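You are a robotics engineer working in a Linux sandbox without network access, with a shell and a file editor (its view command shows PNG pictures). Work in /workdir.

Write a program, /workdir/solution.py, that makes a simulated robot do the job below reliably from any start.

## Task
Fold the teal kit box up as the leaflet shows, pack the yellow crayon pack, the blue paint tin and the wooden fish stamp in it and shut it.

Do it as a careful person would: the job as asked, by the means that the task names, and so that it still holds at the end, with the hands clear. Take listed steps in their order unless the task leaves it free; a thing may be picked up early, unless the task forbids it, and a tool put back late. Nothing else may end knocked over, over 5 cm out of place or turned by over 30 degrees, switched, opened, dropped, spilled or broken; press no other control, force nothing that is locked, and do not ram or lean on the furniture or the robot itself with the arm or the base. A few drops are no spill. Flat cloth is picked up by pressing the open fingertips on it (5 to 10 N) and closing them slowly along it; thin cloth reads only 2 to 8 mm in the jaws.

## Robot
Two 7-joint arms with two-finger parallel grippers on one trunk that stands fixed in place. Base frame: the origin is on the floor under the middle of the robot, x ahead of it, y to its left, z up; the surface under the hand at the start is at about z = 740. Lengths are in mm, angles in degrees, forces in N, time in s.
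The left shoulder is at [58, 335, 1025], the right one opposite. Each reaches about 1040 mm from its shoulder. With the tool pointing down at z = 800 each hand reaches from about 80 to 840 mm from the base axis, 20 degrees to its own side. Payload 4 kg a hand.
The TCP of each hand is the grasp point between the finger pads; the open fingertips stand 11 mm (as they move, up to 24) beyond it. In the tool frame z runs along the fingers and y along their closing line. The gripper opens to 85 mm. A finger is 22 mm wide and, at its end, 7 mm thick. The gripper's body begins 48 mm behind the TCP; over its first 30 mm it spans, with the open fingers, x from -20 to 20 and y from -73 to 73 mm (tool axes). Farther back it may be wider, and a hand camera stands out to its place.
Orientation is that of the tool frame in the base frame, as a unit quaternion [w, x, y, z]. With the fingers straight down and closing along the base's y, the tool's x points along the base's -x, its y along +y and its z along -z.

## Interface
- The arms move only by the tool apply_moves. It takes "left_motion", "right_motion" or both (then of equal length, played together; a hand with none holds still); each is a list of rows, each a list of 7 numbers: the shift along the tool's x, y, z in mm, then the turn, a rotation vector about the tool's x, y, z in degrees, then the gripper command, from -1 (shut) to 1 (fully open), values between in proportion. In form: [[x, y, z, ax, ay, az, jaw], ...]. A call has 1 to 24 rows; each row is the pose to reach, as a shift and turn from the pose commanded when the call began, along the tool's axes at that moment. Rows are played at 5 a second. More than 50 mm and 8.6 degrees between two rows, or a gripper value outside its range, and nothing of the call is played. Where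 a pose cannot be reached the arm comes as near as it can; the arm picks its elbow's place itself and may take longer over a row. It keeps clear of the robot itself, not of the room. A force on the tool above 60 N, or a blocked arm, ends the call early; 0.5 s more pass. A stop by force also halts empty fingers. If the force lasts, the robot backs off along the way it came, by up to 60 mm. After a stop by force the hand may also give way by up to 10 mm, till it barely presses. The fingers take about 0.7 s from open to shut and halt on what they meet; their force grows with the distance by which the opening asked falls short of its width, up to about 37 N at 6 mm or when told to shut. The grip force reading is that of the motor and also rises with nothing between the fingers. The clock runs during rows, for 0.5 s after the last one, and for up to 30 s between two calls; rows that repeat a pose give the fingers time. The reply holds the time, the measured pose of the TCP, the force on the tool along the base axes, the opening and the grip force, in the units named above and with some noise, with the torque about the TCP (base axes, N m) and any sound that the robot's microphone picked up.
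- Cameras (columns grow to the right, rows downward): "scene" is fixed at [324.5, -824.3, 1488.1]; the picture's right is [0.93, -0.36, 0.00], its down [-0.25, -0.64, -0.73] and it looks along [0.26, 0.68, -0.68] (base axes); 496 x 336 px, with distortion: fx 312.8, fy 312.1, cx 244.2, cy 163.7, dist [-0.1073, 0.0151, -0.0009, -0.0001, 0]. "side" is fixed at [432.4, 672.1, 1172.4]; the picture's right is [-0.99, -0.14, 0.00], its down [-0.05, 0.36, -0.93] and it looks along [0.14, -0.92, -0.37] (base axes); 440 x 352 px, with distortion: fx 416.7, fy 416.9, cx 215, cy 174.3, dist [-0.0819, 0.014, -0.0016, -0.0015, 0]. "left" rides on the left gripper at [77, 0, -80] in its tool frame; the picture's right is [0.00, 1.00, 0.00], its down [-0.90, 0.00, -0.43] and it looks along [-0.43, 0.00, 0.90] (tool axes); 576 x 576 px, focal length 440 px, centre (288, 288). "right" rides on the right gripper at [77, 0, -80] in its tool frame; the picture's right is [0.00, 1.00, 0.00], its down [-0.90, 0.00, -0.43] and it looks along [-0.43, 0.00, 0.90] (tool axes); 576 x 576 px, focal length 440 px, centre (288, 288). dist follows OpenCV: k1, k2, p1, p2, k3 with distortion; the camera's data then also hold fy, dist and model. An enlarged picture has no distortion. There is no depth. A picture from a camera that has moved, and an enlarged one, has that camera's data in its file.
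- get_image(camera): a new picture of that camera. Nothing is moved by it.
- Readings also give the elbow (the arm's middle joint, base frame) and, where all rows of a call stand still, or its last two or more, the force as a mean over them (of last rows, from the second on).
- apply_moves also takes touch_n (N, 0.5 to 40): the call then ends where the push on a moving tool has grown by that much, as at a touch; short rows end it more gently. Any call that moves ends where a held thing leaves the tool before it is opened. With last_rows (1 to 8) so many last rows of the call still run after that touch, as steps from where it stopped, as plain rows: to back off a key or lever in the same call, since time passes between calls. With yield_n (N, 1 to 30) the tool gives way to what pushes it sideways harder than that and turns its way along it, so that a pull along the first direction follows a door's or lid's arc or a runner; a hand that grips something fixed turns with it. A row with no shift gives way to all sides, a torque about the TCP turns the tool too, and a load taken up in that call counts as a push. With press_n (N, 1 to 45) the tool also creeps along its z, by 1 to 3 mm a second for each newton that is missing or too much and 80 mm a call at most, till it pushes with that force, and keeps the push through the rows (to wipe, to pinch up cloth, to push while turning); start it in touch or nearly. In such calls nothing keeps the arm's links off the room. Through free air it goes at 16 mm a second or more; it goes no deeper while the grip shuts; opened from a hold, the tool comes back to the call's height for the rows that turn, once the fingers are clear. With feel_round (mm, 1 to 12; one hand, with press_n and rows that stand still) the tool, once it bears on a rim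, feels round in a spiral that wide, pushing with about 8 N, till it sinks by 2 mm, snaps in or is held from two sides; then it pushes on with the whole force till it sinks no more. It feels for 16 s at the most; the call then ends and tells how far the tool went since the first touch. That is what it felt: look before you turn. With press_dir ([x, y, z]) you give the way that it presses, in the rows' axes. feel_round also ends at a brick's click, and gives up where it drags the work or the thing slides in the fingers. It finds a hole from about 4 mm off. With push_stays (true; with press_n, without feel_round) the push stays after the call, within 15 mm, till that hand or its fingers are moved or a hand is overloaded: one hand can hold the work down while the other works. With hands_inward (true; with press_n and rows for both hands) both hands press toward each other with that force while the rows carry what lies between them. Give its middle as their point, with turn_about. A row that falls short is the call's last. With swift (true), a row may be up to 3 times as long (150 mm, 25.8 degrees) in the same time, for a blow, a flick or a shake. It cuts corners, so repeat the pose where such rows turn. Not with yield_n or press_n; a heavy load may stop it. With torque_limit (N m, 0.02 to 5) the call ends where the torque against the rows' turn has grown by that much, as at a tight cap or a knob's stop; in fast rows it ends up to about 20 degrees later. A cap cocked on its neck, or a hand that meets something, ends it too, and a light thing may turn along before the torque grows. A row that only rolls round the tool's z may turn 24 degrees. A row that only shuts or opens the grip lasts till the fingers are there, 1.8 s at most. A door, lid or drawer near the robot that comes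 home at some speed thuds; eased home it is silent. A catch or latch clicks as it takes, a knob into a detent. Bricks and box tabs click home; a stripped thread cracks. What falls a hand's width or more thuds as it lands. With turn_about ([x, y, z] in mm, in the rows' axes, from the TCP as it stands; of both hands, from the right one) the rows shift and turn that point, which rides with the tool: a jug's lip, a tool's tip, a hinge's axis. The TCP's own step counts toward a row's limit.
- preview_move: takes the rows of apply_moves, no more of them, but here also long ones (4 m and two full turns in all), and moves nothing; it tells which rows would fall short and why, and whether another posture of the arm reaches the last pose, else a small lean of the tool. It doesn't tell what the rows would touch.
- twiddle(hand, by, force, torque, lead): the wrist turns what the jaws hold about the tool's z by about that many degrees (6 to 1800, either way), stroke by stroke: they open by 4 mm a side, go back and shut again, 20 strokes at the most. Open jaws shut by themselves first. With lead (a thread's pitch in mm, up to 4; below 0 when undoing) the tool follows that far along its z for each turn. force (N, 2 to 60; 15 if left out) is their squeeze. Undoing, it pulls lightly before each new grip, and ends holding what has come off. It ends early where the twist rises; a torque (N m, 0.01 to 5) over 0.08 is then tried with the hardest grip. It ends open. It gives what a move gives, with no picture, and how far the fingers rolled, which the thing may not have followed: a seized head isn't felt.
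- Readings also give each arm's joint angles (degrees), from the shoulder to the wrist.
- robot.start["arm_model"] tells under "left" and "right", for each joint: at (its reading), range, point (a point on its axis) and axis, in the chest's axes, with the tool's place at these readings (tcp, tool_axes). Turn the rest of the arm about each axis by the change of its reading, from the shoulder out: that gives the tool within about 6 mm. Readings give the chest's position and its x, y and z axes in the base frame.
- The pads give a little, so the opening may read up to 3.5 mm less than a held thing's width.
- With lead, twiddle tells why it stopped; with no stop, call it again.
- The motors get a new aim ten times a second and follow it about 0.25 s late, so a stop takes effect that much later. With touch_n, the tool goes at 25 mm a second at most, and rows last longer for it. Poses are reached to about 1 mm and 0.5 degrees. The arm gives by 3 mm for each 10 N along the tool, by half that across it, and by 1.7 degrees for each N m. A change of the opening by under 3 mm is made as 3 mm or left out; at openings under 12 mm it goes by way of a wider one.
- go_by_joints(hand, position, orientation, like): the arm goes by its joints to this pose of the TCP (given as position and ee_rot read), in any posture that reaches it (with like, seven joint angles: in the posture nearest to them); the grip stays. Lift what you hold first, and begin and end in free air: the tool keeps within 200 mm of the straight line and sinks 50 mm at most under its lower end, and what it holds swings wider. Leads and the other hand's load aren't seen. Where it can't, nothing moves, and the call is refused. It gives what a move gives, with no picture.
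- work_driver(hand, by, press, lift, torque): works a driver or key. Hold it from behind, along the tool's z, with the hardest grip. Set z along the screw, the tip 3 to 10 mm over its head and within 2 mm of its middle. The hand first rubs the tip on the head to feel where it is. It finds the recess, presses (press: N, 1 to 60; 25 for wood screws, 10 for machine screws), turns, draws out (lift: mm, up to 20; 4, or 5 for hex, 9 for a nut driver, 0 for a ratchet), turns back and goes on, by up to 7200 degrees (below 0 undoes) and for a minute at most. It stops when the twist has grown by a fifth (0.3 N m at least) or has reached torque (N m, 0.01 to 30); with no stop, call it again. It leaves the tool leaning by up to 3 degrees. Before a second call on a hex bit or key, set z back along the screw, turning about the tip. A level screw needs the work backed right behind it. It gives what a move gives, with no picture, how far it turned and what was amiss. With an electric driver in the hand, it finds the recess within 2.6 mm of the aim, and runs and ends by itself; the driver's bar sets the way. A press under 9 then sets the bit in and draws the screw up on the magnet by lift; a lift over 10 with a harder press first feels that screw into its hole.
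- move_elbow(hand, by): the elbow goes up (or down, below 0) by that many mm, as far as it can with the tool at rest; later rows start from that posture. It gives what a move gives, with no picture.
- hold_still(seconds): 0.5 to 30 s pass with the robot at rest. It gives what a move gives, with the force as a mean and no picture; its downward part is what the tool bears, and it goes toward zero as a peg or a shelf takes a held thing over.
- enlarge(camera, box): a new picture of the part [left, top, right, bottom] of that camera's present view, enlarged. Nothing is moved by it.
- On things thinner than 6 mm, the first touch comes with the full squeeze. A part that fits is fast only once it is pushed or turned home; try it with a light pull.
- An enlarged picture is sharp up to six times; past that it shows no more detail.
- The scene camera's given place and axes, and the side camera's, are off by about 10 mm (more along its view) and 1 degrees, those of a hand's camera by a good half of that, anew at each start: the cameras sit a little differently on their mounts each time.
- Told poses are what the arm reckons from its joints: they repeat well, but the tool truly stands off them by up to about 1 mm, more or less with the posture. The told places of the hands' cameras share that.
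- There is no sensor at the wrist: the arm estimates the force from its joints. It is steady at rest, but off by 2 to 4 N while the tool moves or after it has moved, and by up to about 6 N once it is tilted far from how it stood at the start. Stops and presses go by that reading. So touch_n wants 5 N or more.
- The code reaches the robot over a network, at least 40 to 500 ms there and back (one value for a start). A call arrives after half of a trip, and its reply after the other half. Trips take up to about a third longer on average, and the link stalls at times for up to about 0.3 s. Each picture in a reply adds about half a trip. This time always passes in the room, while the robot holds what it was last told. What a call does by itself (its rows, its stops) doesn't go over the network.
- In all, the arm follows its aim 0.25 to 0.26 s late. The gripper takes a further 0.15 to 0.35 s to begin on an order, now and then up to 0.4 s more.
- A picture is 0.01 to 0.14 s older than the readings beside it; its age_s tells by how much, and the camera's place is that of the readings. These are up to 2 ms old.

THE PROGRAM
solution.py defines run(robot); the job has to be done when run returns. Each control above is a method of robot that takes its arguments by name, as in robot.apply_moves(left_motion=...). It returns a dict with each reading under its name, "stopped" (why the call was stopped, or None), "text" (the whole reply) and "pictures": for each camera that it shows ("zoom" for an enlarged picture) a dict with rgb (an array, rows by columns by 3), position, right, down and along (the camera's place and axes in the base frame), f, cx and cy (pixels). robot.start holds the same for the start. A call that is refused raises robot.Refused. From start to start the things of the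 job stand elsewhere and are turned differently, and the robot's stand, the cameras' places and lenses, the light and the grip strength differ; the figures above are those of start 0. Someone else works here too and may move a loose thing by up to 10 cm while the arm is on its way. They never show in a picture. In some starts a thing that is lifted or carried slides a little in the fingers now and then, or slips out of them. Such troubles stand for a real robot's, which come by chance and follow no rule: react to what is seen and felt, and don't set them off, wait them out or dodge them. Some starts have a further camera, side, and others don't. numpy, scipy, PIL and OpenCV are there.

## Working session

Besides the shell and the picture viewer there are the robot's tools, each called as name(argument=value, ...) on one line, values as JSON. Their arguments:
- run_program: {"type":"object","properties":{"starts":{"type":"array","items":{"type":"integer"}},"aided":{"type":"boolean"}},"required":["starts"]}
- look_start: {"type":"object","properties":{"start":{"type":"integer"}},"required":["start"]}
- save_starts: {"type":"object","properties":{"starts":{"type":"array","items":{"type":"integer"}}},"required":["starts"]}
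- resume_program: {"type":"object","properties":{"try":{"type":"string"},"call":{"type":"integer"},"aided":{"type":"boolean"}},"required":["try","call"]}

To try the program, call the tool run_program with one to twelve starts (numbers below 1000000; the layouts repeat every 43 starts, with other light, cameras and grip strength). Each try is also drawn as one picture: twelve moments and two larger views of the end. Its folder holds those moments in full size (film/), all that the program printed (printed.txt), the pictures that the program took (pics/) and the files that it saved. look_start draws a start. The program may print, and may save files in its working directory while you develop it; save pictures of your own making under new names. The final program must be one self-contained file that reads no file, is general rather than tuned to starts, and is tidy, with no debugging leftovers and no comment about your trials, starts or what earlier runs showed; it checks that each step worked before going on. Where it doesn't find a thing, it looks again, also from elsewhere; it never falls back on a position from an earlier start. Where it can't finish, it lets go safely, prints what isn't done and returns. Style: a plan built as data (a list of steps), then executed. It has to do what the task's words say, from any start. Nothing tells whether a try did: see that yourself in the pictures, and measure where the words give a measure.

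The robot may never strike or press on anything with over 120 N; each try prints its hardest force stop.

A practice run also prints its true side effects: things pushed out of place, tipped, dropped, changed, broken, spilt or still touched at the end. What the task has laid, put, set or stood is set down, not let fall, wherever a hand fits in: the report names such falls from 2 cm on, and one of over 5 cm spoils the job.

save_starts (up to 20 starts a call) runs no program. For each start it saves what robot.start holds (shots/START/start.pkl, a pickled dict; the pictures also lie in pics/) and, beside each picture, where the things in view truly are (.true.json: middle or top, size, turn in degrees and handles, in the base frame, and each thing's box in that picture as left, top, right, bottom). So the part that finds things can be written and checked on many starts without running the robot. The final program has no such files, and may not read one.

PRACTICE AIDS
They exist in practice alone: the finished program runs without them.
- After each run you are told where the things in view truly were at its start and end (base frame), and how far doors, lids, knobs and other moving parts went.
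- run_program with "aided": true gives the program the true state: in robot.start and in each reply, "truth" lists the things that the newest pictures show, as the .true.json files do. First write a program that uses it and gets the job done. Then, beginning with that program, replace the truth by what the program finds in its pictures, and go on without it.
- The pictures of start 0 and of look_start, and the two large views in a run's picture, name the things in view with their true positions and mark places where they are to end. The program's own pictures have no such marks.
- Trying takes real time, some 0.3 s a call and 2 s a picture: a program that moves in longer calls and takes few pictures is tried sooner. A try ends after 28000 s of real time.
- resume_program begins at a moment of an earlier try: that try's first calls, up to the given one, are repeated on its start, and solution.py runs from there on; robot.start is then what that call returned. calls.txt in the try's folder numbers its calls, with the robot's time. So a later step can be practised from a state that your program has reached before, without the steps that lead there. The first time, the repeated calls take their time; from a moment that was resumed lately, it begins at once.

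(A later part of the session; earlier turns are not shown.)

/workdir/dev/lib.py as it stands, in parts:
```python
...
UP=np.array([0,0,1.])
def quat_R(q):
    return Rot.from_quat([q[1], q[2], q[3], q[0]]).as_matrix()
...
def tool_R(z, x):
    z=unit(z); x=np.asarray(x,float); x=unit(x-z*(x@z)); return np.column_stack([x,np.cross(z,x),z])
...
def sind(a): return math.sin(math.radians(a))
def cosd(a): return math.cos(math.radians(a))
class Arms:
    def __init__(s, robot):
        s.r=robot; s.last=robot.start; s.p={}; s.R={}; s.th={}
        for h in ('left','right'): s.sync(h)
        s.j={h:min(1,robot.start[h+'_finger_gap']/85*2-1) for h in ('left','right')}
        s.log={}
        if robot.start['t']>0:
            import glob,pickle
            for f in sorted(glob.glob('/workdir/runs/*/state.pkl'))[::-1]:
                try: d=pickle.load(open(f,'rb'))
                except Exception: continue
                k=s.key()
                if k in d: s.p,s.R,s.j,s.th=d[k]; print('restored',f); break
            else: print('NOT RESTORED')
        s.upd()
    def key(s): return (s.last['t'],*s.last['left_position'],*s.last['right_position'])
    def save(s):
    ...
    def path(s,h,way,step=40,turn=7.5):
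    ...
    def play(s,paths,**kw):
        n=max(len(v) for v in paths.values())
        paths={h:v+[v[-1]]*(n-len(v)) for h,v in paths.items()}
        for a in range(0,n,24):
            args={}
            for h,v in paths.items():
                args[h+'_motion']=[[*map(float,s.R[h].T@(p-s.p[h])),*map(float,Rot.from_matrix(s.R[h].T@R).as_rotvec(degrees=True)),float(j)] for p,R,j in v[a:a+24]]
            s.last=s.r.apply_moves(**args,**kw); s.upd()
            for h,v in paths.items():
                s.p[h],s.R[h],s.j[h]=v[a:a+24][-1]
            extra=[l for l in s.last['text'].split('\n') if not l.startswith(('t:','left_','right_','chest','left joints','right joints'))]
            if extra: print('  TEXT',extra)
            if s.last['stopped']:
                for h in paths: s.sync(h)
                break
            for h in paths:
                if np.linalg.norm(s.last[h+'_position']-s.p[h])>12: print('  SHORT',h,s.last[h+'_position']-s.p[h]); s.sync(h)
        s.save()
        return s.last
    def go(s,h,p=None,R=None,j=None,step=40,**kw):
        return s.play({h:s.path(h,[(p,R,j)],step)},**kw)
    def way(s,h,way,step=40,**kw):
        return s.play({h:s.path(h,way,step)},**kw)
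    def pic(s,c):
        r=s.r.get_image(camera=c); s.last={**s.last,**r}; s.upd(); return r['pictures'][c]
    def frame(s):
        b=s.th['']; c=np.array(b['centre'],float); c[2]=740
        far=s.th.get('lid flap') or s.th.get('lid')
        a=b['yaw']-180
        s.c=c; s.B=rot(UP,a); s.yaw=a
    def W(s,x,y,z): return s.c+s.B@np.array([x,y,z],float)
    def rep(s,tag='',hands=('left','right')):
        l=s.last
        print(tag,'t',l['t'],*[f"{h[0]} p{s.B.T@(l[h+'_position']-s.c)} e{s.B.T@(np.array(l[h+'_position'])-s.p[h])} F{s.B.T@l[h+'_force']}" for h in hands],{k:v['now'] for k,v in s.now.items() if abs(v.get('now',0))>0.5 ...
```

run_program(starts=[11], aided=true)

```text
start 11: the program ran to its end; ended at 61 s after 43 calls; force stops 0; side effects: none; picture: runs/012_start11/film.png
truly, at the start (base frame, mm): teal kit box middle [579.0, -87.0, 741.0], turned -179.0 degrees; yellow crayon pack middle [670.0, 222.0, 757.0], turned -84.0 degrees; teal kit box inside top [579.0, -88.0, 743.0], turned -179.0 degrees; blue paint tin middle [585.0, 213.0, 757.0], turned -84.0 degrees; wooden fish stamp middle [503.0, 204.0, 758.0], turned -84.0 degrees; teal kit box right side middle [461.0, -88.0, 741.0], turned to 0.0 degrees (shut 90.0, open 0.0); teal kit box right back ear middle [463.0, -211.0, 741.0], turned to 0.0 degrees (shut 90.0, open 0.0); goods board middle [585.0, 213.0, 744.0], turned -84.0 degrees; teal kit box back wall middle [581.0, -210.0, 741.0], turned to -0.0 degrees (shut 90.0, open 0.0); teal kit box right front ear middle [460.0, 35.0, 741.0], turned to -0.0 degrees (shut 90.0, open 0.0); teal kit box inner wall middle [577.0, 96.0, 741.0], turned to -0.0 degrees (shut 90.0, open 0.0); teal kit box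 right lid wing middle [474.0, -333.0, 741.0], turned to 0.0 degrees (shut 90.0, open 0.0); teal kit box wall top middle [577.0, 67.0, 741.0], turned to -0.0 degrees (shut 90.0, open 0.0); teal kit box front wall middle [578.0, 37.0, 741.0], turned to -0.0 degrees (shut 90.0, open 0.0); teal kit box lid middle [582.0, -328.0, 741.0], turned to 0.0 degrees (shut 90.0, open 0.0); teal kit box left side middle [697.0, -85.0, 741.0], turned to 0.0 degrees (shut 90.0, open 0.0)
truly, at the end (base frame, mm): teal kit box middle [580.0, -88.0, 741.0], turned -179.0 degrees; yellow crayon pack middle [670.0, 222.0, 757.0], turned -84.0 degrees; teal kit box inside top [580.0, -89.0, 743.0], turned -179.0 degrees; blue paint tin middle [585.0, 213.0, 757.0], turned -84.0 degrees; wooden fish stamp middle [503.0, 204.0, 758.0], turned -84.0 degrees; teal kit box back wall middle [581.0, -211.0, 742.0], turned to 0.0 degrees (shut 90.0, open 0.0); teal kit box right side middle [461.0, -89.0, 742.0], turned to 0.0 degrees (shut 90.0, open 0.0); teal kit box left side middle [698.0, -86.0, 742.0], turned to 0.0 degrees (shut 90.0, open 0.0); teal kit box right back ear middle [463.0, -212.0, 742.0], turned to 0.0 degrees (shut 90.0, open 0.0); teal kit box left back ear middle [699.0, -209.0, 742.0], turned to 0.0 degrees (shut 90.0, open 0.0); teal kit box front wall middle [578.0, 36.0, 742.0], turned to 0.0 degrees (shut 90.0, open 0.0); teal kit box wall top middle [578.0, 65.0, 742.0], turned to -0.0 degrees (shut 90.0, open 0.0); teal kit box right front ear middle [460.0, 33.0, 742.0], turned to -0.0 degrees (shut 90.0, open 0.0); teal kit box lid middle [582.0, -329.0, 742.0], turned to -0.0 degrees (shut 90.0, open 0.0); teal kit box left front ear middle [696.0, 36.0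, 742.0], turned to -0.0 degrees (shut 90.0, open 0.0); teal kit box inner wall middle [577.0, 95.0, 742.0], turned to -0.0 degrees (shut 90.0, open 0.0)
truly, parts that move: teal kit box right side turns from 90 (shut) to 0 (open) degrees: 0 at the start, 0 to 0 on the way, 0 at the end; teal kit box right back ear turns from 90 (shut) to 0 (open) degrees: 0 at the start, 0 to 0 on the way, 0 at the end; teal kit box back wall turns from 90 (shut) to 0 (open) degrees: -0 at the start, -0 to -0 on the way, 0 at the end; teal kit box right front ear turns from 90 (shut) to 0 (open) degrees: -0 at the start, -0 to -0 on the way, -0 at the end; teal kit box inner wall turns from 90 (shut) to 0 (open) degrees: -0 at the start, -0 to -0 on the way, -0 at the end; teal kit box right lid wing turns from 90 (shut) to 0 (open) degrees: 0 at the start, 0 to 0 on the way, 0 at the end; teal kit box wall top turns from 90 (shut) to 0 (open) degrees: -0 at the start, -0 to -0 on the way, -0 at the end; teal kit box front wall turns from 90 (shut) to 0 (open) degrees: -0 at the start, -0 to -0 on the way, 0 at the end
0 0 0 z 23.7 model 23.9 diff -0.2 [-0.9, -1.4, 5.5] 0.0
30 0 0 z 23.2 model 23.2 diff 0.0 [-1.0, -1.8, 6.0] 30.0
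60 0 0 z 18.8 model 18.3 diff 0.5 [-2.3, -1.1, 6.6] 60.8
85 0 0 z 10.7 model 10.0 diff 0.7 [-1.5, -1.8, 8.8] 85.6
30 10 0 z 25.4 model 26.6 diff -1.2 [-1.0, 0.1, 3.6] 30.4
30 20 0 z 28.2 model 29.3 diff -1.1 [-0.6, 0.5, 3.2] 30.4
30 30 0 z 29.7 model 31.0 diff -1.3 [-1.4, 2.4, 3.0] 30.0
30 45 0 z 30.0 model 31.9 diff -1.9 [-2.6, 1.2, 2.0] 30.4
0 45 0 z 20.4 model 21.8 diff -1.4 [-3.3, -0.8, 0.8] 0.0
0 30 0 z 22.4 model 24.1 diff -1.7 [-1.5, -0.2, 3.0] 0.0
0 15 0 z 23.6 model 24.9 diff -1.3 [-0.6, -1.0, 2.2] 0.0
0 0 15 z 25.7 model 25.9 diff -0.2 [-2.5, 1.6, 5.1] 0.0
0 0 30 z 25.9 model 26.1 diff -0.2 [-1.3, -1.2, 7.9] 0.0
  TEXT ['right hand out of reach, approached as far as the arm can: row 2 (row 2: joint 6 at its end (1 is at the shoulder); short by 3.0 mm and 4.0 degrees)']
0 0 45 z 27.5 model 25.8 diff 1.7 [-0.4, -0.5, 0.5] 0.0
```

```bash
cd /workdir; cat >> dev/lib.py <<'E'
def tip_len(g): return 23.8-(56.9-math.sqrt(57.15**2-(g/2-4.9)**2))*0.94
def jaw(g): return g/85*2-1
E
cat > dev/e1.py <<'E'
def run(robot):
    A=Arms(robot); A.frame(); W=A.W; B=A.B
    r=('right',)
    RL=B@tool_R([0,-0.45,-1],[0,1,0]) if 0 else B@tool_R([-0.2,-0.45,-1],[-1,0,0])
    g=30; RR=B@tool_R([sind(10),0,-cosd(10)],[0,-1,0])
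    s=-1 if (RR[:,1]@B[:,0])>0 else 1
    off=RR@[0,s*g/2,tip_len(g)]
    T=lambda x,z: W(x,-50,z)-off
    A.play({'left':A.path('left',[(W(30,70,200),RL,-1),(W(30,70,45),),(W(30,70,19),)]),'right':A.path('right',[(T(-150,200),RR,jaw(g)),(T(-150,10),)])}); A.rep()
    for x,z in ((-150,0),(-146,0.3),(-144,0.3),(-143,0.3)):
        A.go('right',T(x,z)); A.rep(x,r)
    for a in (3,6,10,20,30,45):
        A.go('right',T(-91.5-51.5*cosd(a),0.3+51.5*sind(a))); A.rep(a,r)
    A.go('right',T(-150,37)); A.rep('rel',r)
E
cat dev/lib.py dev/e1.py > solution.py
```

```text
(no output)
```

run_program(starts=[11], aided=true)

```text
start 11: the program ran to its end; ended at 16 s after 12 calls; force stops 0; side effects: kitbox is still touched; picture: runs/013_start11/film.png
truly, at the start (base frame, mm): teal kit box middle [579.0, -87.0, 741.0], turned -179.0 degrees; yellow crayon pack middle [670.0, 222.0, 757.0], turned -84.0 degrees; teal kit box inside top [579.0, -88.0, 743.0], turned -179.0 degrees; blue paint tin middle [585.0, 213.0, 757.0], turned -84.0 degrees; wooden fish stamp middle [503.0, 204.0, 758.0], turned -84.0 degrees; teal kit box right side middle [461.0, -88.0, 741.0], turned to 0.0 degrees (shut 90.0, open 0.0); teal kit box right back ear middle [463.0, -211.0, 741.0], turned to 0.0 degrees (shut 90.0, open 0.0); goods board middle [585.0, 213.0, 744.0], turned -84.0 degrees; teal kit box back wall middle [581.0, -210.0, 741.0], turned to -0.0 degrees (shut 90.0, open 0.0); teal kit box right front ear middle [460.0, 35.0, 741.0], turned to -0.0 degrees (shut 90.0, open 0.0); teal kit box inner wall middle [577.0, 96.0, 741.0], turned to -0.0 degrees (shut 90.0, open 0.0); teal kit box right lid wing middle [474.0, -333.0, 741.0],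 turned to 0.0 degrees (shut 90.0, open 0.0); teal kit box wall top middle [577.0, 67.0, 741.0], turned to -0.0 degrees (shut 90.0, open 0.0); teal kit box front wall middle [578.0, 37.0, 741.0], turned to -0.0 degrees (shut 90.0, open 0.0); teal kit box lid middle [582.0, -328.0, 741.0], turned to 0.0 degrees (shut 90.0, open 0.0); teal kit box left side middle [697.0, -85.0, 741.0], turned to 0.0 degrees (shut 90.0, open 0.0)
truly, at the end (base frame, mm): teal kit box middle [580.0, -87.0, 741.0], turned -179.0 degrees; yellow crayon pack middle [670.0, 222.0, 757.0], turned -84.0 degrees; teal kit box inside top [580.0, -89.0, 743.0], turned -179.0 degrees; blue paint tin middle [585.0, 213.0, 757.0], turned -84.0 degrees; wooden fish stamp middle [503.0, 204.0, 758.0], turned -84.0 degrees; teal kit box front wall middle [579.0, 36.0, 741.0], turned to 0.0 degrees (shut 90.0, open 0.0); teal kit box right side middle [462.0, -88.0, 741.0], turned to 0.0 degrees (shut 90.0, open 0.0); teal kit box wall top middle [578.0, 66.0, 742.0], turned to -0.0 degrees (shut 90.0, open 0.0); teal kit box right back ear middle [463.0, -211.0, 741.0], turned to 0.0 degrees (shut 90.0, open 0.0); teal kit box left front ear middle [697.0, 37.0, 742.0], turned to 0.0 degrees (shut 90.0, open 0.0); teal kit box left side middle [698.0, -86.0, 741.0], turned to 0.0 degrees (shut 90.0, open 0.0); teal kit box inner wall middle [578.0, 96.0, 742.0], turned to -0.0 degrees (shut 90.0, open 0.0); teal kit box right front ear middle [461.0, 34.0, 741.0], turned to 0.0 degrees (shut 90.0, open 0.0); teal kit box back wall middle [581.0, -210.0, 741.0], turned to 0.0 degrees (shut 90.0, open 0.0); teal kit box right lid wing middle [474.0, -333.0, 742.0], turned to 0.0 degrees (shut 90.0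, open 0.0); teal kit box left back ear middle [699.0, -208.0, 742.0], turned to 0.0 degrees (shut 90.0, open 0.0)
truly, parts that move: teal kit box right side turns from 90 (shut) to 0 (open) degrees: 0 at the start, 0 to 0 on the way, 0 at the end; teal kit box right back ear turns from 90 (shut) to 0 (open) degrees: 0 at the start, 0 to 0 on the way, 0 at the end; teal kit box back wall turns from 90 (shut) to 0 (open) degrees: -0 at the start, -0 to -0 on the way, 0 at the end; teal kit box right front ear turns from 90 (shut) to 0 (open) degrees: -0 at the start, -0 to -0 on the way, 0 at the end; teal kit box inner wall turns from 90 (shut) to 0 (open) degrees: -0 at the start, -0 to -0 on the way, -0 at the end; teal kit box right lid wing turns from 90 (shut) to 0 (open) degrees: 0 at the start, 0 to 0 on the way, 0 at the end; teal kit box wall top turns from 90 (shut) to 0 (open) degrees: -0 at the start, -0 to -0 on the way, -0 at the end; teal kit box front wall turns from 90 (shut) to 0 (open) degrees: -0 at the start, -0 to -0 on the way, 0 at the end
 t 4.3 l p[31.3 68.7 26.5] e[ 1.3 -1.3  7.5] F[-3.   4.5 12.7] r p[-139.7  -49.8   34.6] e[-0.4  0.2 -0.8] F[ 0.7 -0.8 -1.4] {} [580.0, -87.0, 741.0] -179.0
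-150 t 5.3 r p[-139.9  -49.7   26.6] e[-0.6  0.3  1.2] F[ 0.2 -1.8  3.8] {} [580.0, -87.0, 741.0] -179.0
-146 t 6.3 r p[-136.3  -50.5   26.5] e[-1.  -0.5  0.8] F[-3.3 -0.3  4.1] {} [580.0, -87.0, 741.0] -179.0
-144 t 7.3 r p[-134.1  -49.9   26.6] e[-0.8  0.1  0.9] F[-2.2 -1.3  2.1] {} [580.0, -87.0, 741.0] -179.0
-143 t 8.3 r p[-133.7  -50.    26.6] e[-1.4  0.   0.9] F[-2.1 -0.5  2.1] {} [580.0, -87.0, 741.0] -179.0
3 t 9.6 r p[-132.   -50.2   28. ] e[ 0.2 -0.2 -0.4] F[-0.  -2.5 -1.4] {} [580.0, -87.0, 741.0] -179.0
6 t 10.5 r p[-131.8  -50.2   31.1] e[ 0.2 -0.2 -0. ] F[-0.2 -0.4 -2.2] {} [580.0, -87.0, 741.0] -179.0
10 t 11.5 r p[-131.9  -50.2   34.4] e[-0.4 -0.2 -0.3] F[ 1.4 -0.3 -3.6] {} [580.0, -87.0, 741.0] -179.0
20 t 12.5 r p[-129.6  -50.2   43.9] e[-0.4 -0.2  0.5] F[ 0.7 -0.2 -2.1] {} [580.0, -87.0, 741.0] -179.0
30 t 13.5 r p[-125.2  -50.5   51.5] e[ 0.2 -0.5  0. ] F[ 1.7  0.6 -2.5] {} [580.0, -87.0, 741.0] -179.0
45 t 14.5 r p[-117.1  -50.8   62. ] e[ 0.1 -0.8 -0.2] F[ 0.2 -0.4 -1.3] {} [580.0, -87.0, 741.0] -179.0
rel t 15.5 r p[-139.6  -50.    62.8] e[-0.3  0.   0.4] F[ 0.4  0.6 -1. ] {} [580.0, -87.0, 741.0] -179.0
```

```bash
cd /workdir; cat > dev/e1.py <<'E'
def run(robot):
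    A=Arms(robot); A.frame(); W=A.W; B=A.B
    r=('right',)
    g=30; RR=B@tool_R([sind(10),0,-cosd(10)],[0,-1,0])
    s=-1 if (RR[:,1]@B[:,0])>0 else 1
    off=RR@[0,s*g/2,tip_len(g)]
    T=lambda x,z: W(x,-50,z)-off
    def rep(tag):
        l=A.last; p=l['right_position']+quat_R(l['right_ee_rot'])@[0,s*g/2,tip_len(g)]
        print(tag,B.T@(p-A.c),B.T@l['right_force'],l['right_finger_gap'],l['right_finger_force'],A.th['']['centre'],A.th['right side']['now'])
    for x in (-143,-142,-141,-140,-139,-138):
        A.way('right',[(T(x,0.3),),(None,),(None,)]); rep(x)
    for z in (1,2,3,4,6,9,14,20):
        A.way('right',[(T(-138+z*z/100,z),),(None,),(None,)]); rep(z)
    A.pic('right')
E
cat dev/lib.py dev/e1.py > solution.py
```

```text
(no output)
```

resume_program(try="013_start11", call=5, aided=true)

```text
start 11: the program ran to its end; ended at 29 s after 15 calls; force stops 0; side effects: kitbox is still touched; picture: runs/014_start11/film.png
truly, at the start (base frame, mm): teal kit box middle [579.0, -87.0, 741.0], turned -179.0 degrees; yellow crayon pack middle [670.0, 222.0, 757.0], turned -84.0 degrees; teal kit box inside top [579.0, -88.0, 743.0], turned -179.0 degrees; blue paint tin middle [585.0, 213.0, 757.0], turned -84.0 degrees; wooden fish stamp middle [503.0, 204.0, 758.0], turned -84.0 degrees; teal kit box right side middle [461.0, -88.0, 741.0], turned to 0.0 degrees (shut 90.0, open 0.0); teal kit box right back ear middle [463.0, -211.0, 741.0], turned to 0.0 degrees (shut 90.0, open 0.0); goods board middle [585.0, 213.0, 744.0], turned -84.0 degrees; teal kit box back wall middle [581.0, -210.0, 741.0], turned to -0.0 degrees (shut 90.0, open 0.0); teal kit box right front ear middle [460.0, 35.0, 741.0], turned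 to -0.0 degrees (shut 90.0, open 0.0); teal kit box inner wall middle [577.0, 96.0, 741.0], turned to -0.0 degrees (shut 90.0, open 0.0); teal kit box right lid wing middle [474.0, -333.0, 741.0], turned to 0.0 degrees (shut 90.0, open 0.0); teal kit box wall top middle [577.0, 67.0, 741.0], turned to -0.0 degrees (shut 90.0, open 0.0); teal kit box front wall middle [578.0, 37.0, 741.0], turned to -0.0 degrees (shut 90.0, open 0.0); teal kit box lid middle [582.0, -328.0, 741.0], turned to 0.0 degrees (shut 90.0, open 0.0); teal kit box left side middle [697.0, -85.0, 741.0], turned to 0.0 degrees (shut 90.0, open 0.0)
truly, at the end (base frame, mm): teal kit box middle [585.0, -87.0, 741.0], turned -179.0 degrees; yellow crayon pack middle [670.0, 222.0, 757.0], turned -84.0 degrees; teal kit box inside top [585.0, -88.0, 743.0], turned -179.0 degrees; blue paint tin middle [585.0, 213.0, 757.0], turned -84.0 degrees; wooden fish stamp middle [503.0, 204.0, 758.0], turned -84.0 degrees; teal kit box right side middle [466.0, -90.0, 742.0], turned to 0.3 degrees (shut 90.0, open 0.0); teal kit box front wall middle [582.0, 36.0, 742.0], turned to 0.0 degrees (shut 90.0, open 0.0); teal kit box right back ear middle [470.0, -212.0, 742.0], turned to 0.0 degrees (shut 90.0, open 0.0); teal kit box wall top middle [581.0, 66.0, 742.0], turned to -0.0 degrees (shut 90.0, open 0.0); teal kit box left front ear middle [700.0, 39.0, 742.0], turned to 0.0 degrees (shut 90.0, open 0.0); teal kit box left side middle [703.0, -84.0, 742.0], turned to 0.0 degrees (shut 90.0, open 0.0); teal kit box inner wall middle [580.0, 96.0, 742.0], turned to -0.0 degrees (shut 90.0, open 0.0); teal kit box back wall middle [588.0, -210.0, 741.0], turned to 0.0 degrees (shut 90.0, open 0.0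); teal kit box right front ear middle [464.0, 33.0, 742.0], turned to 0.0 degrees (shut 90.0, open 0.0); teal kit box right lid wing middle [483.0, -334.0, 742.0], turned to 0.0 degrees (shut 90.0, open 0.0); teal kit box left back ear middle [706.0, -206.0, 742.0], turned to 0.0 degrees (shut 90.0, open 0.0)
truly, parts that move: teal kit box right side turns from 90 (shut) to 0 (open) degrees: 0 at the start, 0 to 5.8 on the way, 0.3 at the end; teal kit box right back ear turns from 90 (shut) to 0 (open) degrees: 0 at the start, 0 to 0 on the way, 0 at the end; teal kit box back wall turns from 90 (shut) to 0 (open) degrees: -0 at the start, -0 to -0 on the way, 0 at the end; teal kit box right front ear turns from 90 (shut) to 0 (open) degrees: -0 at the start, -0 to -0 on the way, 0 at the end; teal kit box inner wall turns from 90 (shut) to 0 (open) degrees: -0 at the start, -0 to -0 on the way, -0 at the end; teal kit box right lid wing turns from 90 (shut) to 0 (open) degrees: 0 at the start, 0 to 0 on the way, 0 at the end; teal kit box wall top turns from 90 (shut) to 0 (open) degrees: -0 at the start, -0 to -0 on the way, -0 at the end; teal kit box front wall turns from 90 (shut) to 0 (open) degrees: -0 at the start, -0 to -0 on the way, 0 at the end
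NOT RESTORED
-143 [-143.9  -50.2    1.1] [-4.1 -1.6  2.4] 31.2 1.9 [580.0, -87.0, 741.0] -0.0
-142 [-142.9  -50.3    0.9] [-6.  -1.7  5.2] 31.6 2.4 [580.0, -87.0, 741.0] -0.0
-141 [-142.6  -50.6    1.1] [-5.8 -1.2  3.6] 31.6 2.6 [581.0, -87.0, 741.0] 0.0
-140 [-142.3  -50.6    1.1] [-6.9 -1.2  5.6] 31.9 3.2 [581.0, -87.0, 741.0] -0.0
-139 [-140.5  -50.8    1. ] [-6.2 -3.   3.3] 31.6 3.3 [582.0, -87.0, 741.0] -0.0
-138 [-140.3  -50.8    1.1] [-7.8 -3.7  5.6] 31.9 4.8 [582.0, -87.0, 741.0] -0.0
1 [-140.1  -50.6    1.3] [-7.  -4.2  3.7] 31.9 4.0 [583.0, -87.0, 741.0] -0.0
2 [-139.9  -50.8    1.3] [-5.8 -2.4  1.3] 31.6 2.4 [583.0, -87.0, 741.0] -0.0
3 [-139.   -51.     1.1] [-5.2 -4.1 -0.6] 31.6 2.9 [584.0, -87.0, 741.0] 0.0
4 [-138.9  -51.     1.8] [-3.9 -3.1 -2.1] 31.6 2.7 [584.0, -87.0, 741.0] 0.7
6 [-138.9  -50.8    3.4] [-4.  -3.4 -2.4] 31.6 2.3 [584.0, -87.0, 741.0] 2.5
9 [-137.7  -51.4    6.8] [-3.9 -3.4 -3. ] 31.6 3.0 [584.0, -87.0, 741.0] 5.8
14 [-135.2  -49.9   13.1] [ 0.8  0.3 -2.3] 30.0 0.1 [585.0, -87.0, 741.0] 0.3
20 [-132.9  -49.8   19.3] [ 0.5 -1.  -2.1] 30.0 0.1 [585.0, -87.0, 741.0] 0.3
```

```bash
cd /workdir; python3 - <<'E'
s=open('dev/lib.py').read()
s=s.replace("def key(s): return (s.last['t'],*s.last['left_position'],*s.last['right_position'])","def key(s): return (s.last['t'],tuple(s.last['left_position']),tuple(s.last['right_position']))")
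s=s.replace("""                k=s.key()
                if k in d: s.p,s.R,s.j,s.th=d[k]; print('restored',f); break""","""                k=s.key()
                m=[q for q in d if len(q)==3 and abs(q[0]-k[0])<0.65 and np.abs(np.subtract(q[1:],k[1:])).max()<0.6]
                if m: s.p,s.R,s.j,s.th=d[min(m,key=lambda q:abs(q[0]-k[0]))]; print('restored',f); break""")
open('dev/lib.py','w').write(s)
E
cat > dev/e1.py <<'E'
def run(robot):
    A=Arms(robot); A.frame(); W=A.W; B=A.B
    RL=B@tool_R([-0.1,-0.45,-1],[-1,0,0])
    g=30; RR=B@tool_R([sind(10),0,-cosd(10)],[0,-1,0])
    s=-1 if (RR[:,1]@B[:,0])>0 else 1
    off=RR@[0,s*g/2,tip_len(g)]
    T=lambda x,z: W(x,0,z)-off
    def rep(tag):
        l=A.last; p=l['right_position']+quat_R(l['right_ee_rot'])@[0,s*g/2,tip_len(g)]
        print(tag,B.T@(p-A.c),B.T@l['right_force'],l['right_finger_gap'],B.T@l['left_force'],A.th['']['centre'],A.th['right side']['now'])
    A.play({'left':A.path('left',[(W(40,10,200),RL,-1),(W(40,10,45),),(W(40,10,30),)]),'right':A.path('right',[(T(-150,200),RR,jaw(g)),(T(-150,10),)])})
    A.go('left',W(40,10,30)+RL[:,2]*24,step=6); A.rep()
    for x,z in ((-149,1),(-143,1),(-141,1)):
        A.go('right',T(x,z)); rep(x)
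    for a in (3,6,10,15,20,30,45):
        A.way('right',[(T(-91.5-49.5*cosd(a),1+49.5*sind(a)),),(None,),(None,)]); rep(a)
    A.go('right',T(-150,37)); rep('rel')
E
cat dev/lib.py dev/e1.py > solution.py
```

```text
(no output)
```

run_program(starts=[11], aided=true)

```text
start 11: the program ran to its end; ended at 20 s after 13 calls; force stops 0; side effects: kitbox is still touched; picture: runs/015_start11/film.png
truly, at the start (base frame, mm): teal kit box middle [579.0, -87.0, 741.0], turned -179.0 degrees; yellow crayon pack middle [670.0, 222.0, 757.0], turned -84.0 degrees; teal kit box inside top [579.0, -88.0, 743.0], turned -179.0 degrees; blue paint tin middle [585.0, 213.0, 757.0], turned -84.0 degrees; wooden fish stamp middle [503.0, 204.0, 758.0], turned -84.0 degrees; teal kit box right side middle [461.0, -88.0, 741.0], turned to 0.0 degrees (shut 90.0, open 0.0); teal kit box right back ear middle [463.0, -211.0, 741.0], turned to 0.0 degrees (shut 90.0, open 0.0); goods board middle [585.0, 213.0, 744.0], turned -84.0 degrees; teal kit box back wall middle [581.0, -210.0, 741.0], turned to -0.0 degrees (shut 90.0, open 0.0); teal kit box right front ear middle [460.0, 35.0, 741.0], turned to -0.0 degrees (shut 90.0, open 0.0); teal kit box inner wall middle [577.0, 96.0, 741.0], turned to -0.0 degrees (shut 90.0, open 0.0); teal kit box right lid wing middle [474.0, -333.0, 741.0], turned to 0.0 degrees (shut 90.0, open 0.0); teal kit box wall top middle [577.0, 67.0, 741.0], turned to -0.0 degrees (shut 90.0, open 0.0); teal kit box front wall middle [578.0, 37.0, 741.0], turned to -0.0 degrees (shut 90.0, open 0.0); teal kit box lid middle [582.0, -328.0, 741.0], turned to 0.0 degrees (shut 90.0, open 0.0); teal kit box left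 side middle [697.0, -85.0, 741.0], turned to 0.0 degrees (shut 90.0, open 0.0)
truly, at the end (base frame, mm): teal kit box middle [582.0, -92.0, 741.0], turned -179.0 degrees; yellow crayon pack middle [670.0, 222.0, 757.0], turned -84.0 degrees; teal kit box inside top [582.0, -94.0, 743.0], turned -179.0 degrees; blue paint tin middle [585.0, 213.0, 757.0], turned -84.0 degrees; wooden fish stamp middle [503.0, 204.0, 758.0], turned -84.0 degrees; teal kit box right side middle [464.0, -93.0, 742.0], turned to 0.0 degrees (shut 90.0, open 0.0); teal kit box left side middle [700.0, -91.0, 742.0], turned to 0.1 degrees (shut 90.0, open 0.0); teal kit box front wall middle [581.0, 31.0, 742.0], turned to 0.0 degrees (shut 90.0, open 0.0); teal kit box right front ear middle [463.0, 29.0, 742.0], turned to -0.0 degrees (shut 90.0, open 0.0); teal kit box left front ear middle [699.0, 31.0, 742.0], turned to 0.0 degrees (shut 90.0, open 0.0); teal kit box back wall middle [583.0, -216.0, 741.0], turned to 0.0 degrees (shut 90.0, open 0.0); teal kit box right back ear middle [465.0, -216.0, 742.0], turned to 0.1 degrees (shut 90.0, open 0.0); teal kit box wall top middle [581.0, 61.0, 742.0], turned to -0.0 degrees (shut 90.0, open 0.0); teal kit box left back ear middle [701.0, -214.0, 742.0], turned to 0.1 degrees (shut 90.0, open 0.0); teal kit box inner wall middle [580.0, 90.0, 742.0], turned to -0.0 degrees (shut 90.0, open 0.0); teal kit box lid middle [584.0, -334.0, 742.0], turned to -0.0 degrees (shut 90.0, open 0.0)
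truly, parts that move: teal kit box right side turns from 90 (shut) to 0 (open) degrees: 0 at the start, 0 to 0 on the way, 0 at the end; teal kit box right back ear turns from 90 (shut) to 0 (open) degrees: 0 at the start, 0 to 0.1 on the way, 0.1 at the end; teal kit box back wall turns from 90 (shut) to 0 (open) degrees: -0 at the start, -0 to -0 on the way, 0 at the end; teal kit box right front ear turns from 90 (shut) to 0 (open) degrees: -0 at the start, -0 to -0 on the way, -0 at the end; teal kit box inner wall turns from 90 (shut) to 0 (open) degrees: -0 at the start, -0 to -0 on the way, -0 at the end; teal kit box right lid wing turns from 90 (shut) to 0 (open) degrees: 0 at the start, 0 to 0 on the way, 0 at the end; teal kit box wall top turns from 90 (shut) to 0 (open) degrees: -0 at the start, -0 to -0 on the way, -0 at the end; teal kit box front wall turns from 90 (shut) to 0 (open) degrees: -0 at the start, -0 to -0 on the way, 0 at the end
  SHORT left [ 5.5  1.8 17.5]
 t 6.2 l p[43.3  1.9 25.7] e[0. 0. 0.] F[-2.4  9.6 21.4] r p[-139.8   -0.6   35.4] e[-0.6 -0.6 -0. ] F[ 0.5 -0.8 -1.2] {} [582.0, -92.0, 741.0] -179.0
-149 [-149.6   -0.4    1.2] [ 0.9 -0.9 -1.8] 30.0 [-2.4  9.4 21.2] [582.0, -92.0, 741.0] 0.0
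-143 [-143.2   -0.1    1.9] [ 0.5  0.6 -1.3] 30.0 [-2.3  9.3 21.2] [582.0, -92.0, 741.0] 0.0
-141 [-141.3   -0.6    1.4] [ 0.1  1.5 -1.1] 30.0 [-2.2  9.2 21. ] [582.0, -92.0, 741.0] 0.0
3 [-141.2    0.1    3.8] [-0.1  1.3 -1.9] 30.0 [-2.2  9.  20.8] [582.0, -92.0, 741.0] 0.0
6 [-141.    -0.     6.5] [ 0.   0.7 -4.2] 30.0 [-2.6  8.4 21.3] [582.0, -92.0, 741.0] 0.0
10 [-140.1   -0.4    9.9] [-0.3 -0.3 -2.6] 30.0 [-2.2  8.3 21.3] [582.0, -92.0, 741.0] 0.0
15 [-139.8   -0.2   14.1] [ 0.9 -0.5 -1.7] 30.0 [-2.3  8.3 21.2] [582.0, -92.0, 741.0] 0.0
20 [-138.1   -0.1   18.3] [ 0.1  1.  -3.1] 30.0 [-2.1  8.2 21.1] [582.0, -92.0, 741.0] 0.0
30 [-134.7   -0.3   25.9] [ 0.9 -0.1 -2. ] 30.0 [-2.1  8.1 21. ] [582.0, -92.0, 741.0] 0.0
45 [-126.8    0.1   36.3] [-0.4  1.5 -1.9] 30.0 [-2.5  8.5 21.3] [582.0, -92.0, 741.0] 0.0
rel [-150.1   -0.7   37.2] [ 0.4  0.5 -0.1] 30.0 [-2.2  8.3 21.3] [582.0, -92.0, 741.0] 0.0
```

```bash
cd /workdir; python3 - <<'E'
s=open('dev/lib.py').read()
s=s.replace("if np.linalg.norm(s.last[h+'_position']-s.p[h])>12:","if h+' hand out of reach' in s.last['text']:")
open('dev/lib.py','w').write(s)
s=open('dev/e1.py').read()
s=s.replace("A.go('left',W(40,10,30)+RL[:,2]*24,step=6); A.rep()","A.go('left',W(40,10,12),step=6); A.rep(); A.frame()")
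s=s.replace("((-149,1),(-143,1),(-141,1))","((-149,1),(-143,1),(-138,1))").replace("49.5","46.5")
open('dev/e1.py','w').write(s)
E
cat dev/lib.py dev/e1.py > solution.py
```

```text
(no output)
```

run_program(starts=[11], aided=true)

```text
start 11: the program ran to its end; ended at 20 s after 13 calls; force stops 0; side effects: kitbox is still touched; picture: runs/016_start11/film.png
truly, at the start (base frame, mm): teal kit box middle [579.0, -87.0, 741.0], turned -179.0 degrees; yellow crayon pack middle [670.0, 222.0, 757.0], turned -84.0 degrees; teal kit box inside top [579.0, -88.0, 743.0], turned -179.0 degrees; blue paint tin middle [585.0, 213.0, 757.0], turned -84.0 degrees; wooden fish stamp middle [503.0, 204.0, 758.0], turned -84.0 degrees; teal kit box right side middle [461.0, -88.0, 741.0], turned to 0.0 degrees (shut 90.0, open 0.0); teal kit box right back ear middle [463.0, -211.0, 741.0], turned to 0.0 degrees (shut 90.0, open 0.0); goods board middle [585.0, 213.0, 744.0], turned -84.0 degrees; teal kit box back wall middle [581.0, -210.0, 741.0], turned to -0.0 degrees (shut 90.0, open 0.0); teal kit box right front ear middle [460.0, 35.0, 741.0], turned to -0.0 degrees (shut 90.0, open 0.0); teal kit box inner wall middle [577.0, 96.0, 741.0], turned to -0.0 degrees (shut 90.0, open 0.0); teal kit box right lid wing middle [474.0, -333.0, 741.0], turned to 0.0 degrees (shut 90.0, open 0.0); teal kit box wall top middle [577.0, 67.0, 741.0], turned to -0.0 degrees (shut 90.0, open 0.0); teal kit box front wall middle [578.0, 37.0, 741.0], turned to -0.0 degrees (shut 90.0, open 0.0); teal kit box lid middle [582.0, -328.0, 741.0], turned to 0.0 degrees (shut 90.0, open 0.0); teal kit box left side middle [697.0, -85.0, 741.0],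 turned to 0.0 degrees (shut 90.0, open 0.0)
truly, at the end (base frame, mm): teal kit box middle [583.0, -88.0, 741.0], turned -180.0 degrees; yellow crayon pack middle [670.0, 222.0, 757.0], turned -84.0 degrees; teal kit box inside top [583.0, -90.0, 743.0], turned -180.0 degrees; blue paint tin middle [585.0, 213.0, 757.0], turned -84.0 degrees; wooden fish stamp middle [503.0, 204.0, 758.0], turned -84.0 degrees; teal kit box right side middle [465.0, -89.0, 741.0], turned to 0.0 degrees (shut 90.0, open 0.0); teal kit box left side middle [701.0, -87.0, 742.0], turned to 0.1 degrees (shut 90.0, open 0.0); teal kit box front wall middle [582.0, 35.0, 742.0], turned to 0.0 degrees (shut 90.0, open 0.0); teal kit box left front ear middle [700.0, 35.0, 742.0], turned to 0.0 degrees (shut 90.0, open 0.0); teal kit box right back ear middle [466.0, -212.0, 742.0], turned to 0.0 degrees (shut 90.0, open 0.0); teal kit box right front ear middle [464.0, 34.0, 742.0], turned to 0.0 degrees (shut 90.0, open 0.0); teal kit box back wall middle [584.0, -211.0, 741.0], turned to 0.0 degrees (shut 90.0, open 0.0); teal kit box wall top middle [582.0, 65.0, 742.0], turned to -0.0 degrees (shut 90.0, open 0.0); teal kit box left back ear middle [702.0, -210.0, 742.0], turned to 0.1 degrees (shut 90.0, open 0.0); teal kit box inner wall middle [581.0, 94.0, 742.0], turned to -0.0 degrees (shut 90.0, open 0.0); teal kit box right lid wing middle [477.0, -334.0, 742.0], turned to 0.0 degrees (shut 90.0, open 0.0)
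truly, parts that move: teal kit box right side turns from 90 (shut) to 0 (open) degrees: 0 at the start, 0 to 6.8 on the way, 0 at the end; teal kit box right back ear turns from 90 (shut) to 0 (open) degrees: 0 at the start, 0 to 0 on the way, 0 at the end; teal kit box back wall turns from 90 (shut) to 0 (open) degrees: -0 at the start, -0 to -0 on the way, 0 at the end; teal kit box right front ear turns from 90 (shut) to 0 (open) degrees: -0 at the start, -0 to -0 on the way, 0 at the end; teal kit box inner wall turns from 90 (shut) to 0 (open) degrees: -0 at the start, -0 to -0 on the way, -0 at the end; teal kit box right lid wing turns from 90 (shut) to 0 (open) degrees: 0 at the start, 0 to 0 on the way, 0 at the end; teal kit box wall top turns from 90 (shut) to 0 (open) degrees: -0 at the start, -0 to -0 on the way, -0 at the end; teal kit box front wall turns from 90 (shut) to 0 (open) degrees: -0 at the start, -0 to -0 on the way, 0 at the end
 t 5.7 l p[41.6  9.  25.8] e[ 1.6 -1.  13.8] F[-6.2  7.3 19.9] r p[-139.2   -0.3   35.5] e[ 0.  -0.3  0.1] F[ 0.2 -0.7 -0.7] {} [580.0, -87.0, 741.0] -179.0
-149 [-149.3   -0.5    1.4] [-1.3 -1.7 -0.6] 30.4 [-5.9  7.1 19.9] [580.0, -87.0, 741.0] 0.0
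-143 [-143.5   -0.4    1.3] [-2.4 -0.1 -1.5] 30.4 [-5.5  6.6 19.4] [580.0, -88.0, 741.0] 0.0
-138 [-140.7   -0.6    1.4] [-4.4 -2.1 -1.1] 31.2 [-1.2  5.7 16.1] [582.0, -88.0, 741.0] 0.0
3 [-140.4   -0.4    2.7] [-3.9 -2.9 -2.9] 31.2 [-0.9  5.3 15.9] [582.0, -88.0, 741.0] 1.5
6 [-140.4   -0.5    4.7] [-2.3 -1.5 -3.6] 31.2 [-0.9  5.1 15.9] [583.0, -88.0, 741.0] 3.7
10 [-139.8   -0.4    7.6] [-2.6 -0.9 -3.7] 31.2 [-0.6  5.2 15.8] [583.0, -88.0, 741.0] 6.8
15 [-136.8   -0.4   13.1] [ 0.4 -0.1 -1.6] 30.0 [-0.4  5.  15.9] [583.0, -88.0, 741.0] 0.0
20 [-135.5   -0.7   17.2] [ 1. -1. -2.] 30.0 [-0.4  4.9 15.8] [583.0, -88.0, 741.0] 0.0
30 [-132.2   -0.3   24.4] [ 0.5  0.1 -0.8] 30.0 [-0.4  5.1 15.7] [583.0, -88.0, 741.0] 0.0
45 [-124.7   -0.7   34.2] [ 0.9 -1.4 -2.2] 30.0 [-0.5  4.8 15.8] [583.0, -88.0, 741.0] 0.0
rel [-150.4   -0.1   37.2] [ 1.3  0.1 -1.5] 30.0 [-0.1  4.8 15.7] [583.0, -88.0, 741.0] 0.0
```

```bash
cd /workdir; cat > dev/e1.py <<'E'
def run(robot):
    A=Arms(robot); A.frame(); W=A.W; B=A.B
    RL=B@tool_R([-0.1,-0.45,-1],[-1,0,0])
    g=30; RR=B@tool_R([sind(10),0,-cosd(10)],[0,-1,0])
    s=-1 if (RR[:,1]@B[:,0])>0 else 1
    off=RR@[0,s*g/2,tip_len(g)]
    T=lambda x,z: W(x,0,z)-off
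    def rep(tag):
        l=A.last; p=l['right_position']+quat_R(l['right_ee_rot'])@[0,s*g/2,tip_len(g)]
        print(tag,B.T@(p-A.c),B.T@l['right_force'],l['right_finger_gap'],B.T@l['left_force'],A.th['']['centre'],A.th['right side']['now'])
    A.play({'left':A.path('left',[(W(40,10,200),RL,-1),(W(40,10,45),),(W(40,10,30),)]),'right':A.path('right',[(T(-150,200),RR,jaw(g)),(T(-150,10),)])})
    A.go('left',W(40,10,6),step=6); A.rep(); A.frame()
    for x,z in ((-149,1),(-138,1),(-131,1)):
        A.go('right',T(x,z),step=4); rep(x)
    for x,z in ((-131,4),(-131,8),(-131,12),(-130.5,16),(-130,20),(-128,25),(-125,28),(-120,30),(-110,30),(-100,30)):
        A.way('right',[(T(x,z),),(None,),(None,)]); rep((x,z))
    A.go('right',T(-150,30)); rep('rel')
E
cat dev/lib.py dev/e1.py > solution.py
```

```text
(no output)
```

run_program(starts=[11], aided=true)

```text
start 11: the program ran to its end; ended at 27 s after 16 calls; force stops 0; side effects: kitbox is still touched; picture: runs/017_start11/film.png
truly, at the start (base frame, mm): teal kit box middle [579.0, -87.0, 741.0], turned -179.0 degrees; yellow crayon pack middle [670.0, 222.0, 757.0], turned -84.0 degrees; teal kit box inside top [579.0, -88.0, 743.0], turned -179.0 degrees; blue paint tin middle [585.0, 213.0, 757.0], turned -84.0 degrees; wooden fish stamp middle [503.0, 204.0, 758.0], turned -84.0 degrees; teal kit box right side middle [461.0, -88.0, 741.0], turned to 0.0 degrees (shut 90.0, open 0.0); teal kit box right back ear middle [463.0, -211.0, 741.0], turned to 0.0 degrees (shut 90.0, open 0.0); goods board middle [585.0, 213.0, 744.0], turned -84.0 degrees; teal kit box back wall middle [581.0, -210.0, 741.0], turned to -0.0 degrees (shut 90.0, open 0.0); teal kit box right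 front ear middle [460.0, 35.0, 741.0], turned to -0.0 degrees (shut 90.0, open 0.0); teal kit box inner wall middle [577.0, 96.0, 741.0], turned to -0.0 degrees (shut 90.0, open 0.0); teal kit box right lid wing middle [474.0, -333.0, 741.0], turned to 0.0 degrees (shut 90.0, open 0.0); teal kit box wall top middle [577.0, 67.0, 741.0], turned to -0.0 degrees (shut 90.0, open 0.0); teal kit box front wall middle [578.0, 37.0, 741.0], turned to -0.0 degrees (shut 90.0, open 0.0); teal kit box lid middle [582.0, -328.0, 741.0], turned to 0.0 degrees (shut 90.0, open 0.0); teal kit box left side middle [697.0, -85.0, 741.0], turned to 0.0 degrees (shut 90.0, open 0.0)
truly, at the end (base frame, mm): teal kit box middle [587.0, -89.0, 741.0], turned -180.0 degrees; yellow crayon pack middle [670.0, 222.0, 757.0], turned -84.0 degrees; teal kit box inside top [587.0, -90.0, 743.0], turned -180.0 degrees; blue paint tin middle [585.0, 213.0, 757.0], turned -84.0 degrees; wooden fish stamp middle [503.0, 204.0, 758.0], turned -84.0 degrees; teal kit box right side middle [469.0, -89.0, 741.0], turned to 0.0 degrees (shut 90.0, open 0.0); teal kit box left side middle [705.0, -88.0, 742.0], turned to 0.1 degrees (shut 90.0, open 0.0); teal kit box front wall middle [587.0, 35.0, 742.0], turned to 0.0 degrees (shut 90.0, open 0.0); teal kit box right back ear middle [470.0, -212.0, 742.0], turned to 0.2 degrees (shut 90.0, open 0.0); teal kit box right front ear middle [469.0, 33.0, 742.0], turned to 0.0 degrees (shut 90.0, open 0.0); teal kit box left front ear middle [705.0, 34.0, 742.0], turned to 0.0 degrees (shut 90.0, open 0.0); teal kit box back wall middle [588.0, -212.0, 741.0], turned to 0.0 degrees (shut 90.0, open 0.0); teal kit box wall top middle [587.0, 64.0,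 742.0], turned to -0.0 degrees (shut 90.0, open 0.0); teal kit box left back ear middle [706.0, -211.0, 742.0], turned to 0.1 degrees (shut 90.0, open 0.0); teal kit box inner wall middle [587.0, 94.0, 742.0], turned to -0.0 degrees (shut 90.0, open 0.0); teal kit box right lid wing middle [480.0, -334.0, 742.0], turned to -0.0 degrees (shut 90.0, open 0.0)
truly, parts that move: teal kit box right side turns from 90 (shut) to 0 (open) degrees: 0 at the start, 0 to 9.3 on the way, 0 at the end; teal kit box right back ear turns from 90 (shut) to 0 (open) degrees: 0 at the start, 0 to 0.2 on the way, 0.2 at the end; teal kit box back wall turns from 90 (shut) to 0 (open) degrees: -0 at the start, -0 to 0.1 on the way, 0 at the end; teal kit box right front ear turns from 90 (shut) to 0 (open) degrees: -0 at the start, -0 to -0 on the way, 0 at the end; teal kit box inner wall turns from 90 (shut) to 0 (open) degrees: -0 at the start, -0 to -0 on the way, -0 at the end; teal kit box right lid wing turns from 90 (shut) to 0 (open) degrees: 0 at the start, 0 to 0 on the way, -0 at the end; teal kit box wall top turns from 90 (shut) to 0 (open) degrees: -0 at the start, -0 to -0 on the way, -0 at the end; teal kit box front wall turns from 90 (shut) to 0 (open) degrees: -0 at the start, -0 to -0 on the way, 0 at the end
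 t 6.0 l p[42.2  8.3 25.6] e[ 2.2 -1.7 19.6] F[-7.9  9.1 26.4] r p[-140.    -0.6   35.5] e[-0.8 -0.6  0.1] F[ 0.5 -0.9 -1.2] {} [581.0, -88.0, 741.0] -179.0
-149 [-149.    -0.4    1.4] [ 0.3 -1.1 -1.2] 30.0 [-7.6  8.8 26.4] [581.0, -88.0, 741.0] 0.0
-138 [-141.8   -0.5    1.2] [-4.9 -3.1  1. ] 31.6 [-6.   6.8 24.6] [582.0, -88.0, 741.0] -0.0
-131 [-136.6   -0.1    1.4] [-8.2 -0.1 -1. ] 32.4 [-0.6  2.6 21.8] [587.0, -88.0, 741.0] -0.0
(-131, 4) [-136.4    0.     2.9] [-6.6  0.3 -3.2] 32.4 [-0.6  2.6 20.1] [587.0, -89.0, 741.0] 1.8
(-131, 8) [-135.8   -0.3    6.6] [-7.4  2.  -2.7] 31.9 [-0.6  2.3 20.4] [587.0, -89.0, 741.0] 5.8
(-131, 12) [-135.4   -0.5    9.9] [-6.9  1.2 -3.4] 31.9 [-0.5  2.3 20.1] [587.0, -89.0, 741.0] 9.3
(-130.5, 16) [-130.9   -0.5   16.3] [-0.5  0.1 -1.9] 30.0 [-0.6  2.3 20.4] [587.0, -89.0, 741.0] 0.0
(-130, 20) [-130.1    0.1   20.3] [ 1.2 -0.4 -2.2] 30.0 [-0.5  2.3 20.4] [587.0, -89.0, 741.0] 0.0
(-128, 25) [-128.2   -0.2   25.2] [ 0.7 -0.2 -1.8] 30.0 [-0.6  2.3 20.2] [587.0, -89.0, 741.0] 0.0
(-125, 28) [-125.3   -0.2   28.4] [ 0.9 -0.7 -2.8] 30.0 [-0.5  2.2 20.4] [587.0, -89.0, 741.0] 0.0
(-120, 30) [-120.9   -0.5   30. ] [ 0.3 -1.2 -1.9] 30.0 [-0.5  2.2 20.3] [587.0, -89.0, 741.0] 0.0
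(-110, 30) [-110.3   -0.4   30.4] [ 0.7  0.4 -1. ] 30.0 [-0.6  2.2 20.2] [587.0, -89.0, 741.0] 0.0
(-100, 30) [-100.1   -0.    30.1] [ 0.8 -1.5 -2.1] 30.0 [-0.4  2.  20. ] [587.0, -89.0, 741.0] 0.0
rel [-150.3    0.6   30. ] [ 0.9 -0.4 -1.2] 30.0 [-0.6  2.1 20.2] [587.0, -89.0, 741.0] 0.0
```

```bash
cd /workdir; cat > dev/e1.py <<'E'
def run(robot):
    A=Arms(robot); A.frame(); W=A.W; B=A.B
    def trial(name,RR,g,loc,N):
        off=RR@loc
        T=lambda x,z: W(x,0,z)-off
        A.frame()
        A.way('right',[(A.p['right']+UP*30,),(T(-152,30),RR,jaw(g)),(T(-152,8),)]); f0=B.T@A.last['right_force']
        A.way('right',[(T(-152,-3),)],step=4)
        def tip(): return B.T@(A.last['right_position']+quat_R(A.last['right_ee_rot'])@loc-A.c)
        z0=tip()[2]; x=-148; z=z0
        A.go('right',T(x,z))
        for i in range(8):
            f=(B.T@A.last['right_force']-f0)[0]
            if -f>N-1: break
            x+=min(6,(N+f)*0.9); A.go('right',T(x,z),step=2)
        print(name,N,'z0 %.1f'%z0,tip(),B.T@A.last['right_force']-f0,A.last['right_finger_gap'])
        out=[]
        for dz in range(2,36,2):
            A.go('right',T(x+dz*dz/107,z+dz),step=1)
            a=A.th['right side']['now']; f=B.T@A.last['right_force']-f0
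            out.append('%.1f/%.1f(%.0f,%.1f)'%(a,tip()[2]-z0-53.5*sind(a),f[0],f[2]))
            if dz>5 and a<1: break
        print('   ',*out)
        return a>15
    for name,tilt,N in (('pad',10,14),('pad',0,14),('narrow',0,14),('pad',20,14)):
        if name=='pad':
            RR=B@tool_R([sind(tilt+3),0,-cosd(tilt+3)] if tilt==0 else [sind(tilt),0,-cosd(tilt)],[0,-1,0]); g=85 if tilt==0 else 30
            s=-1 if (RR[:,1]@B[:,0])>0 else 1
            loc=np.array([0,s*g/2,tip_len(g)])
        else:
            RR=B@tool_R([-sind(3),0,-cosd(3)],[-1,0,0]); g=0; loc=np.array([-11,0,tip_len(0)])
        if trial(name,RR,g,loc,N): break
    A.go('right',A.p['right']-B[:,0]*25); A.rep()
E
cat dev/lib.py dev/e1.py > solution.py
```

```text
(no output)
```

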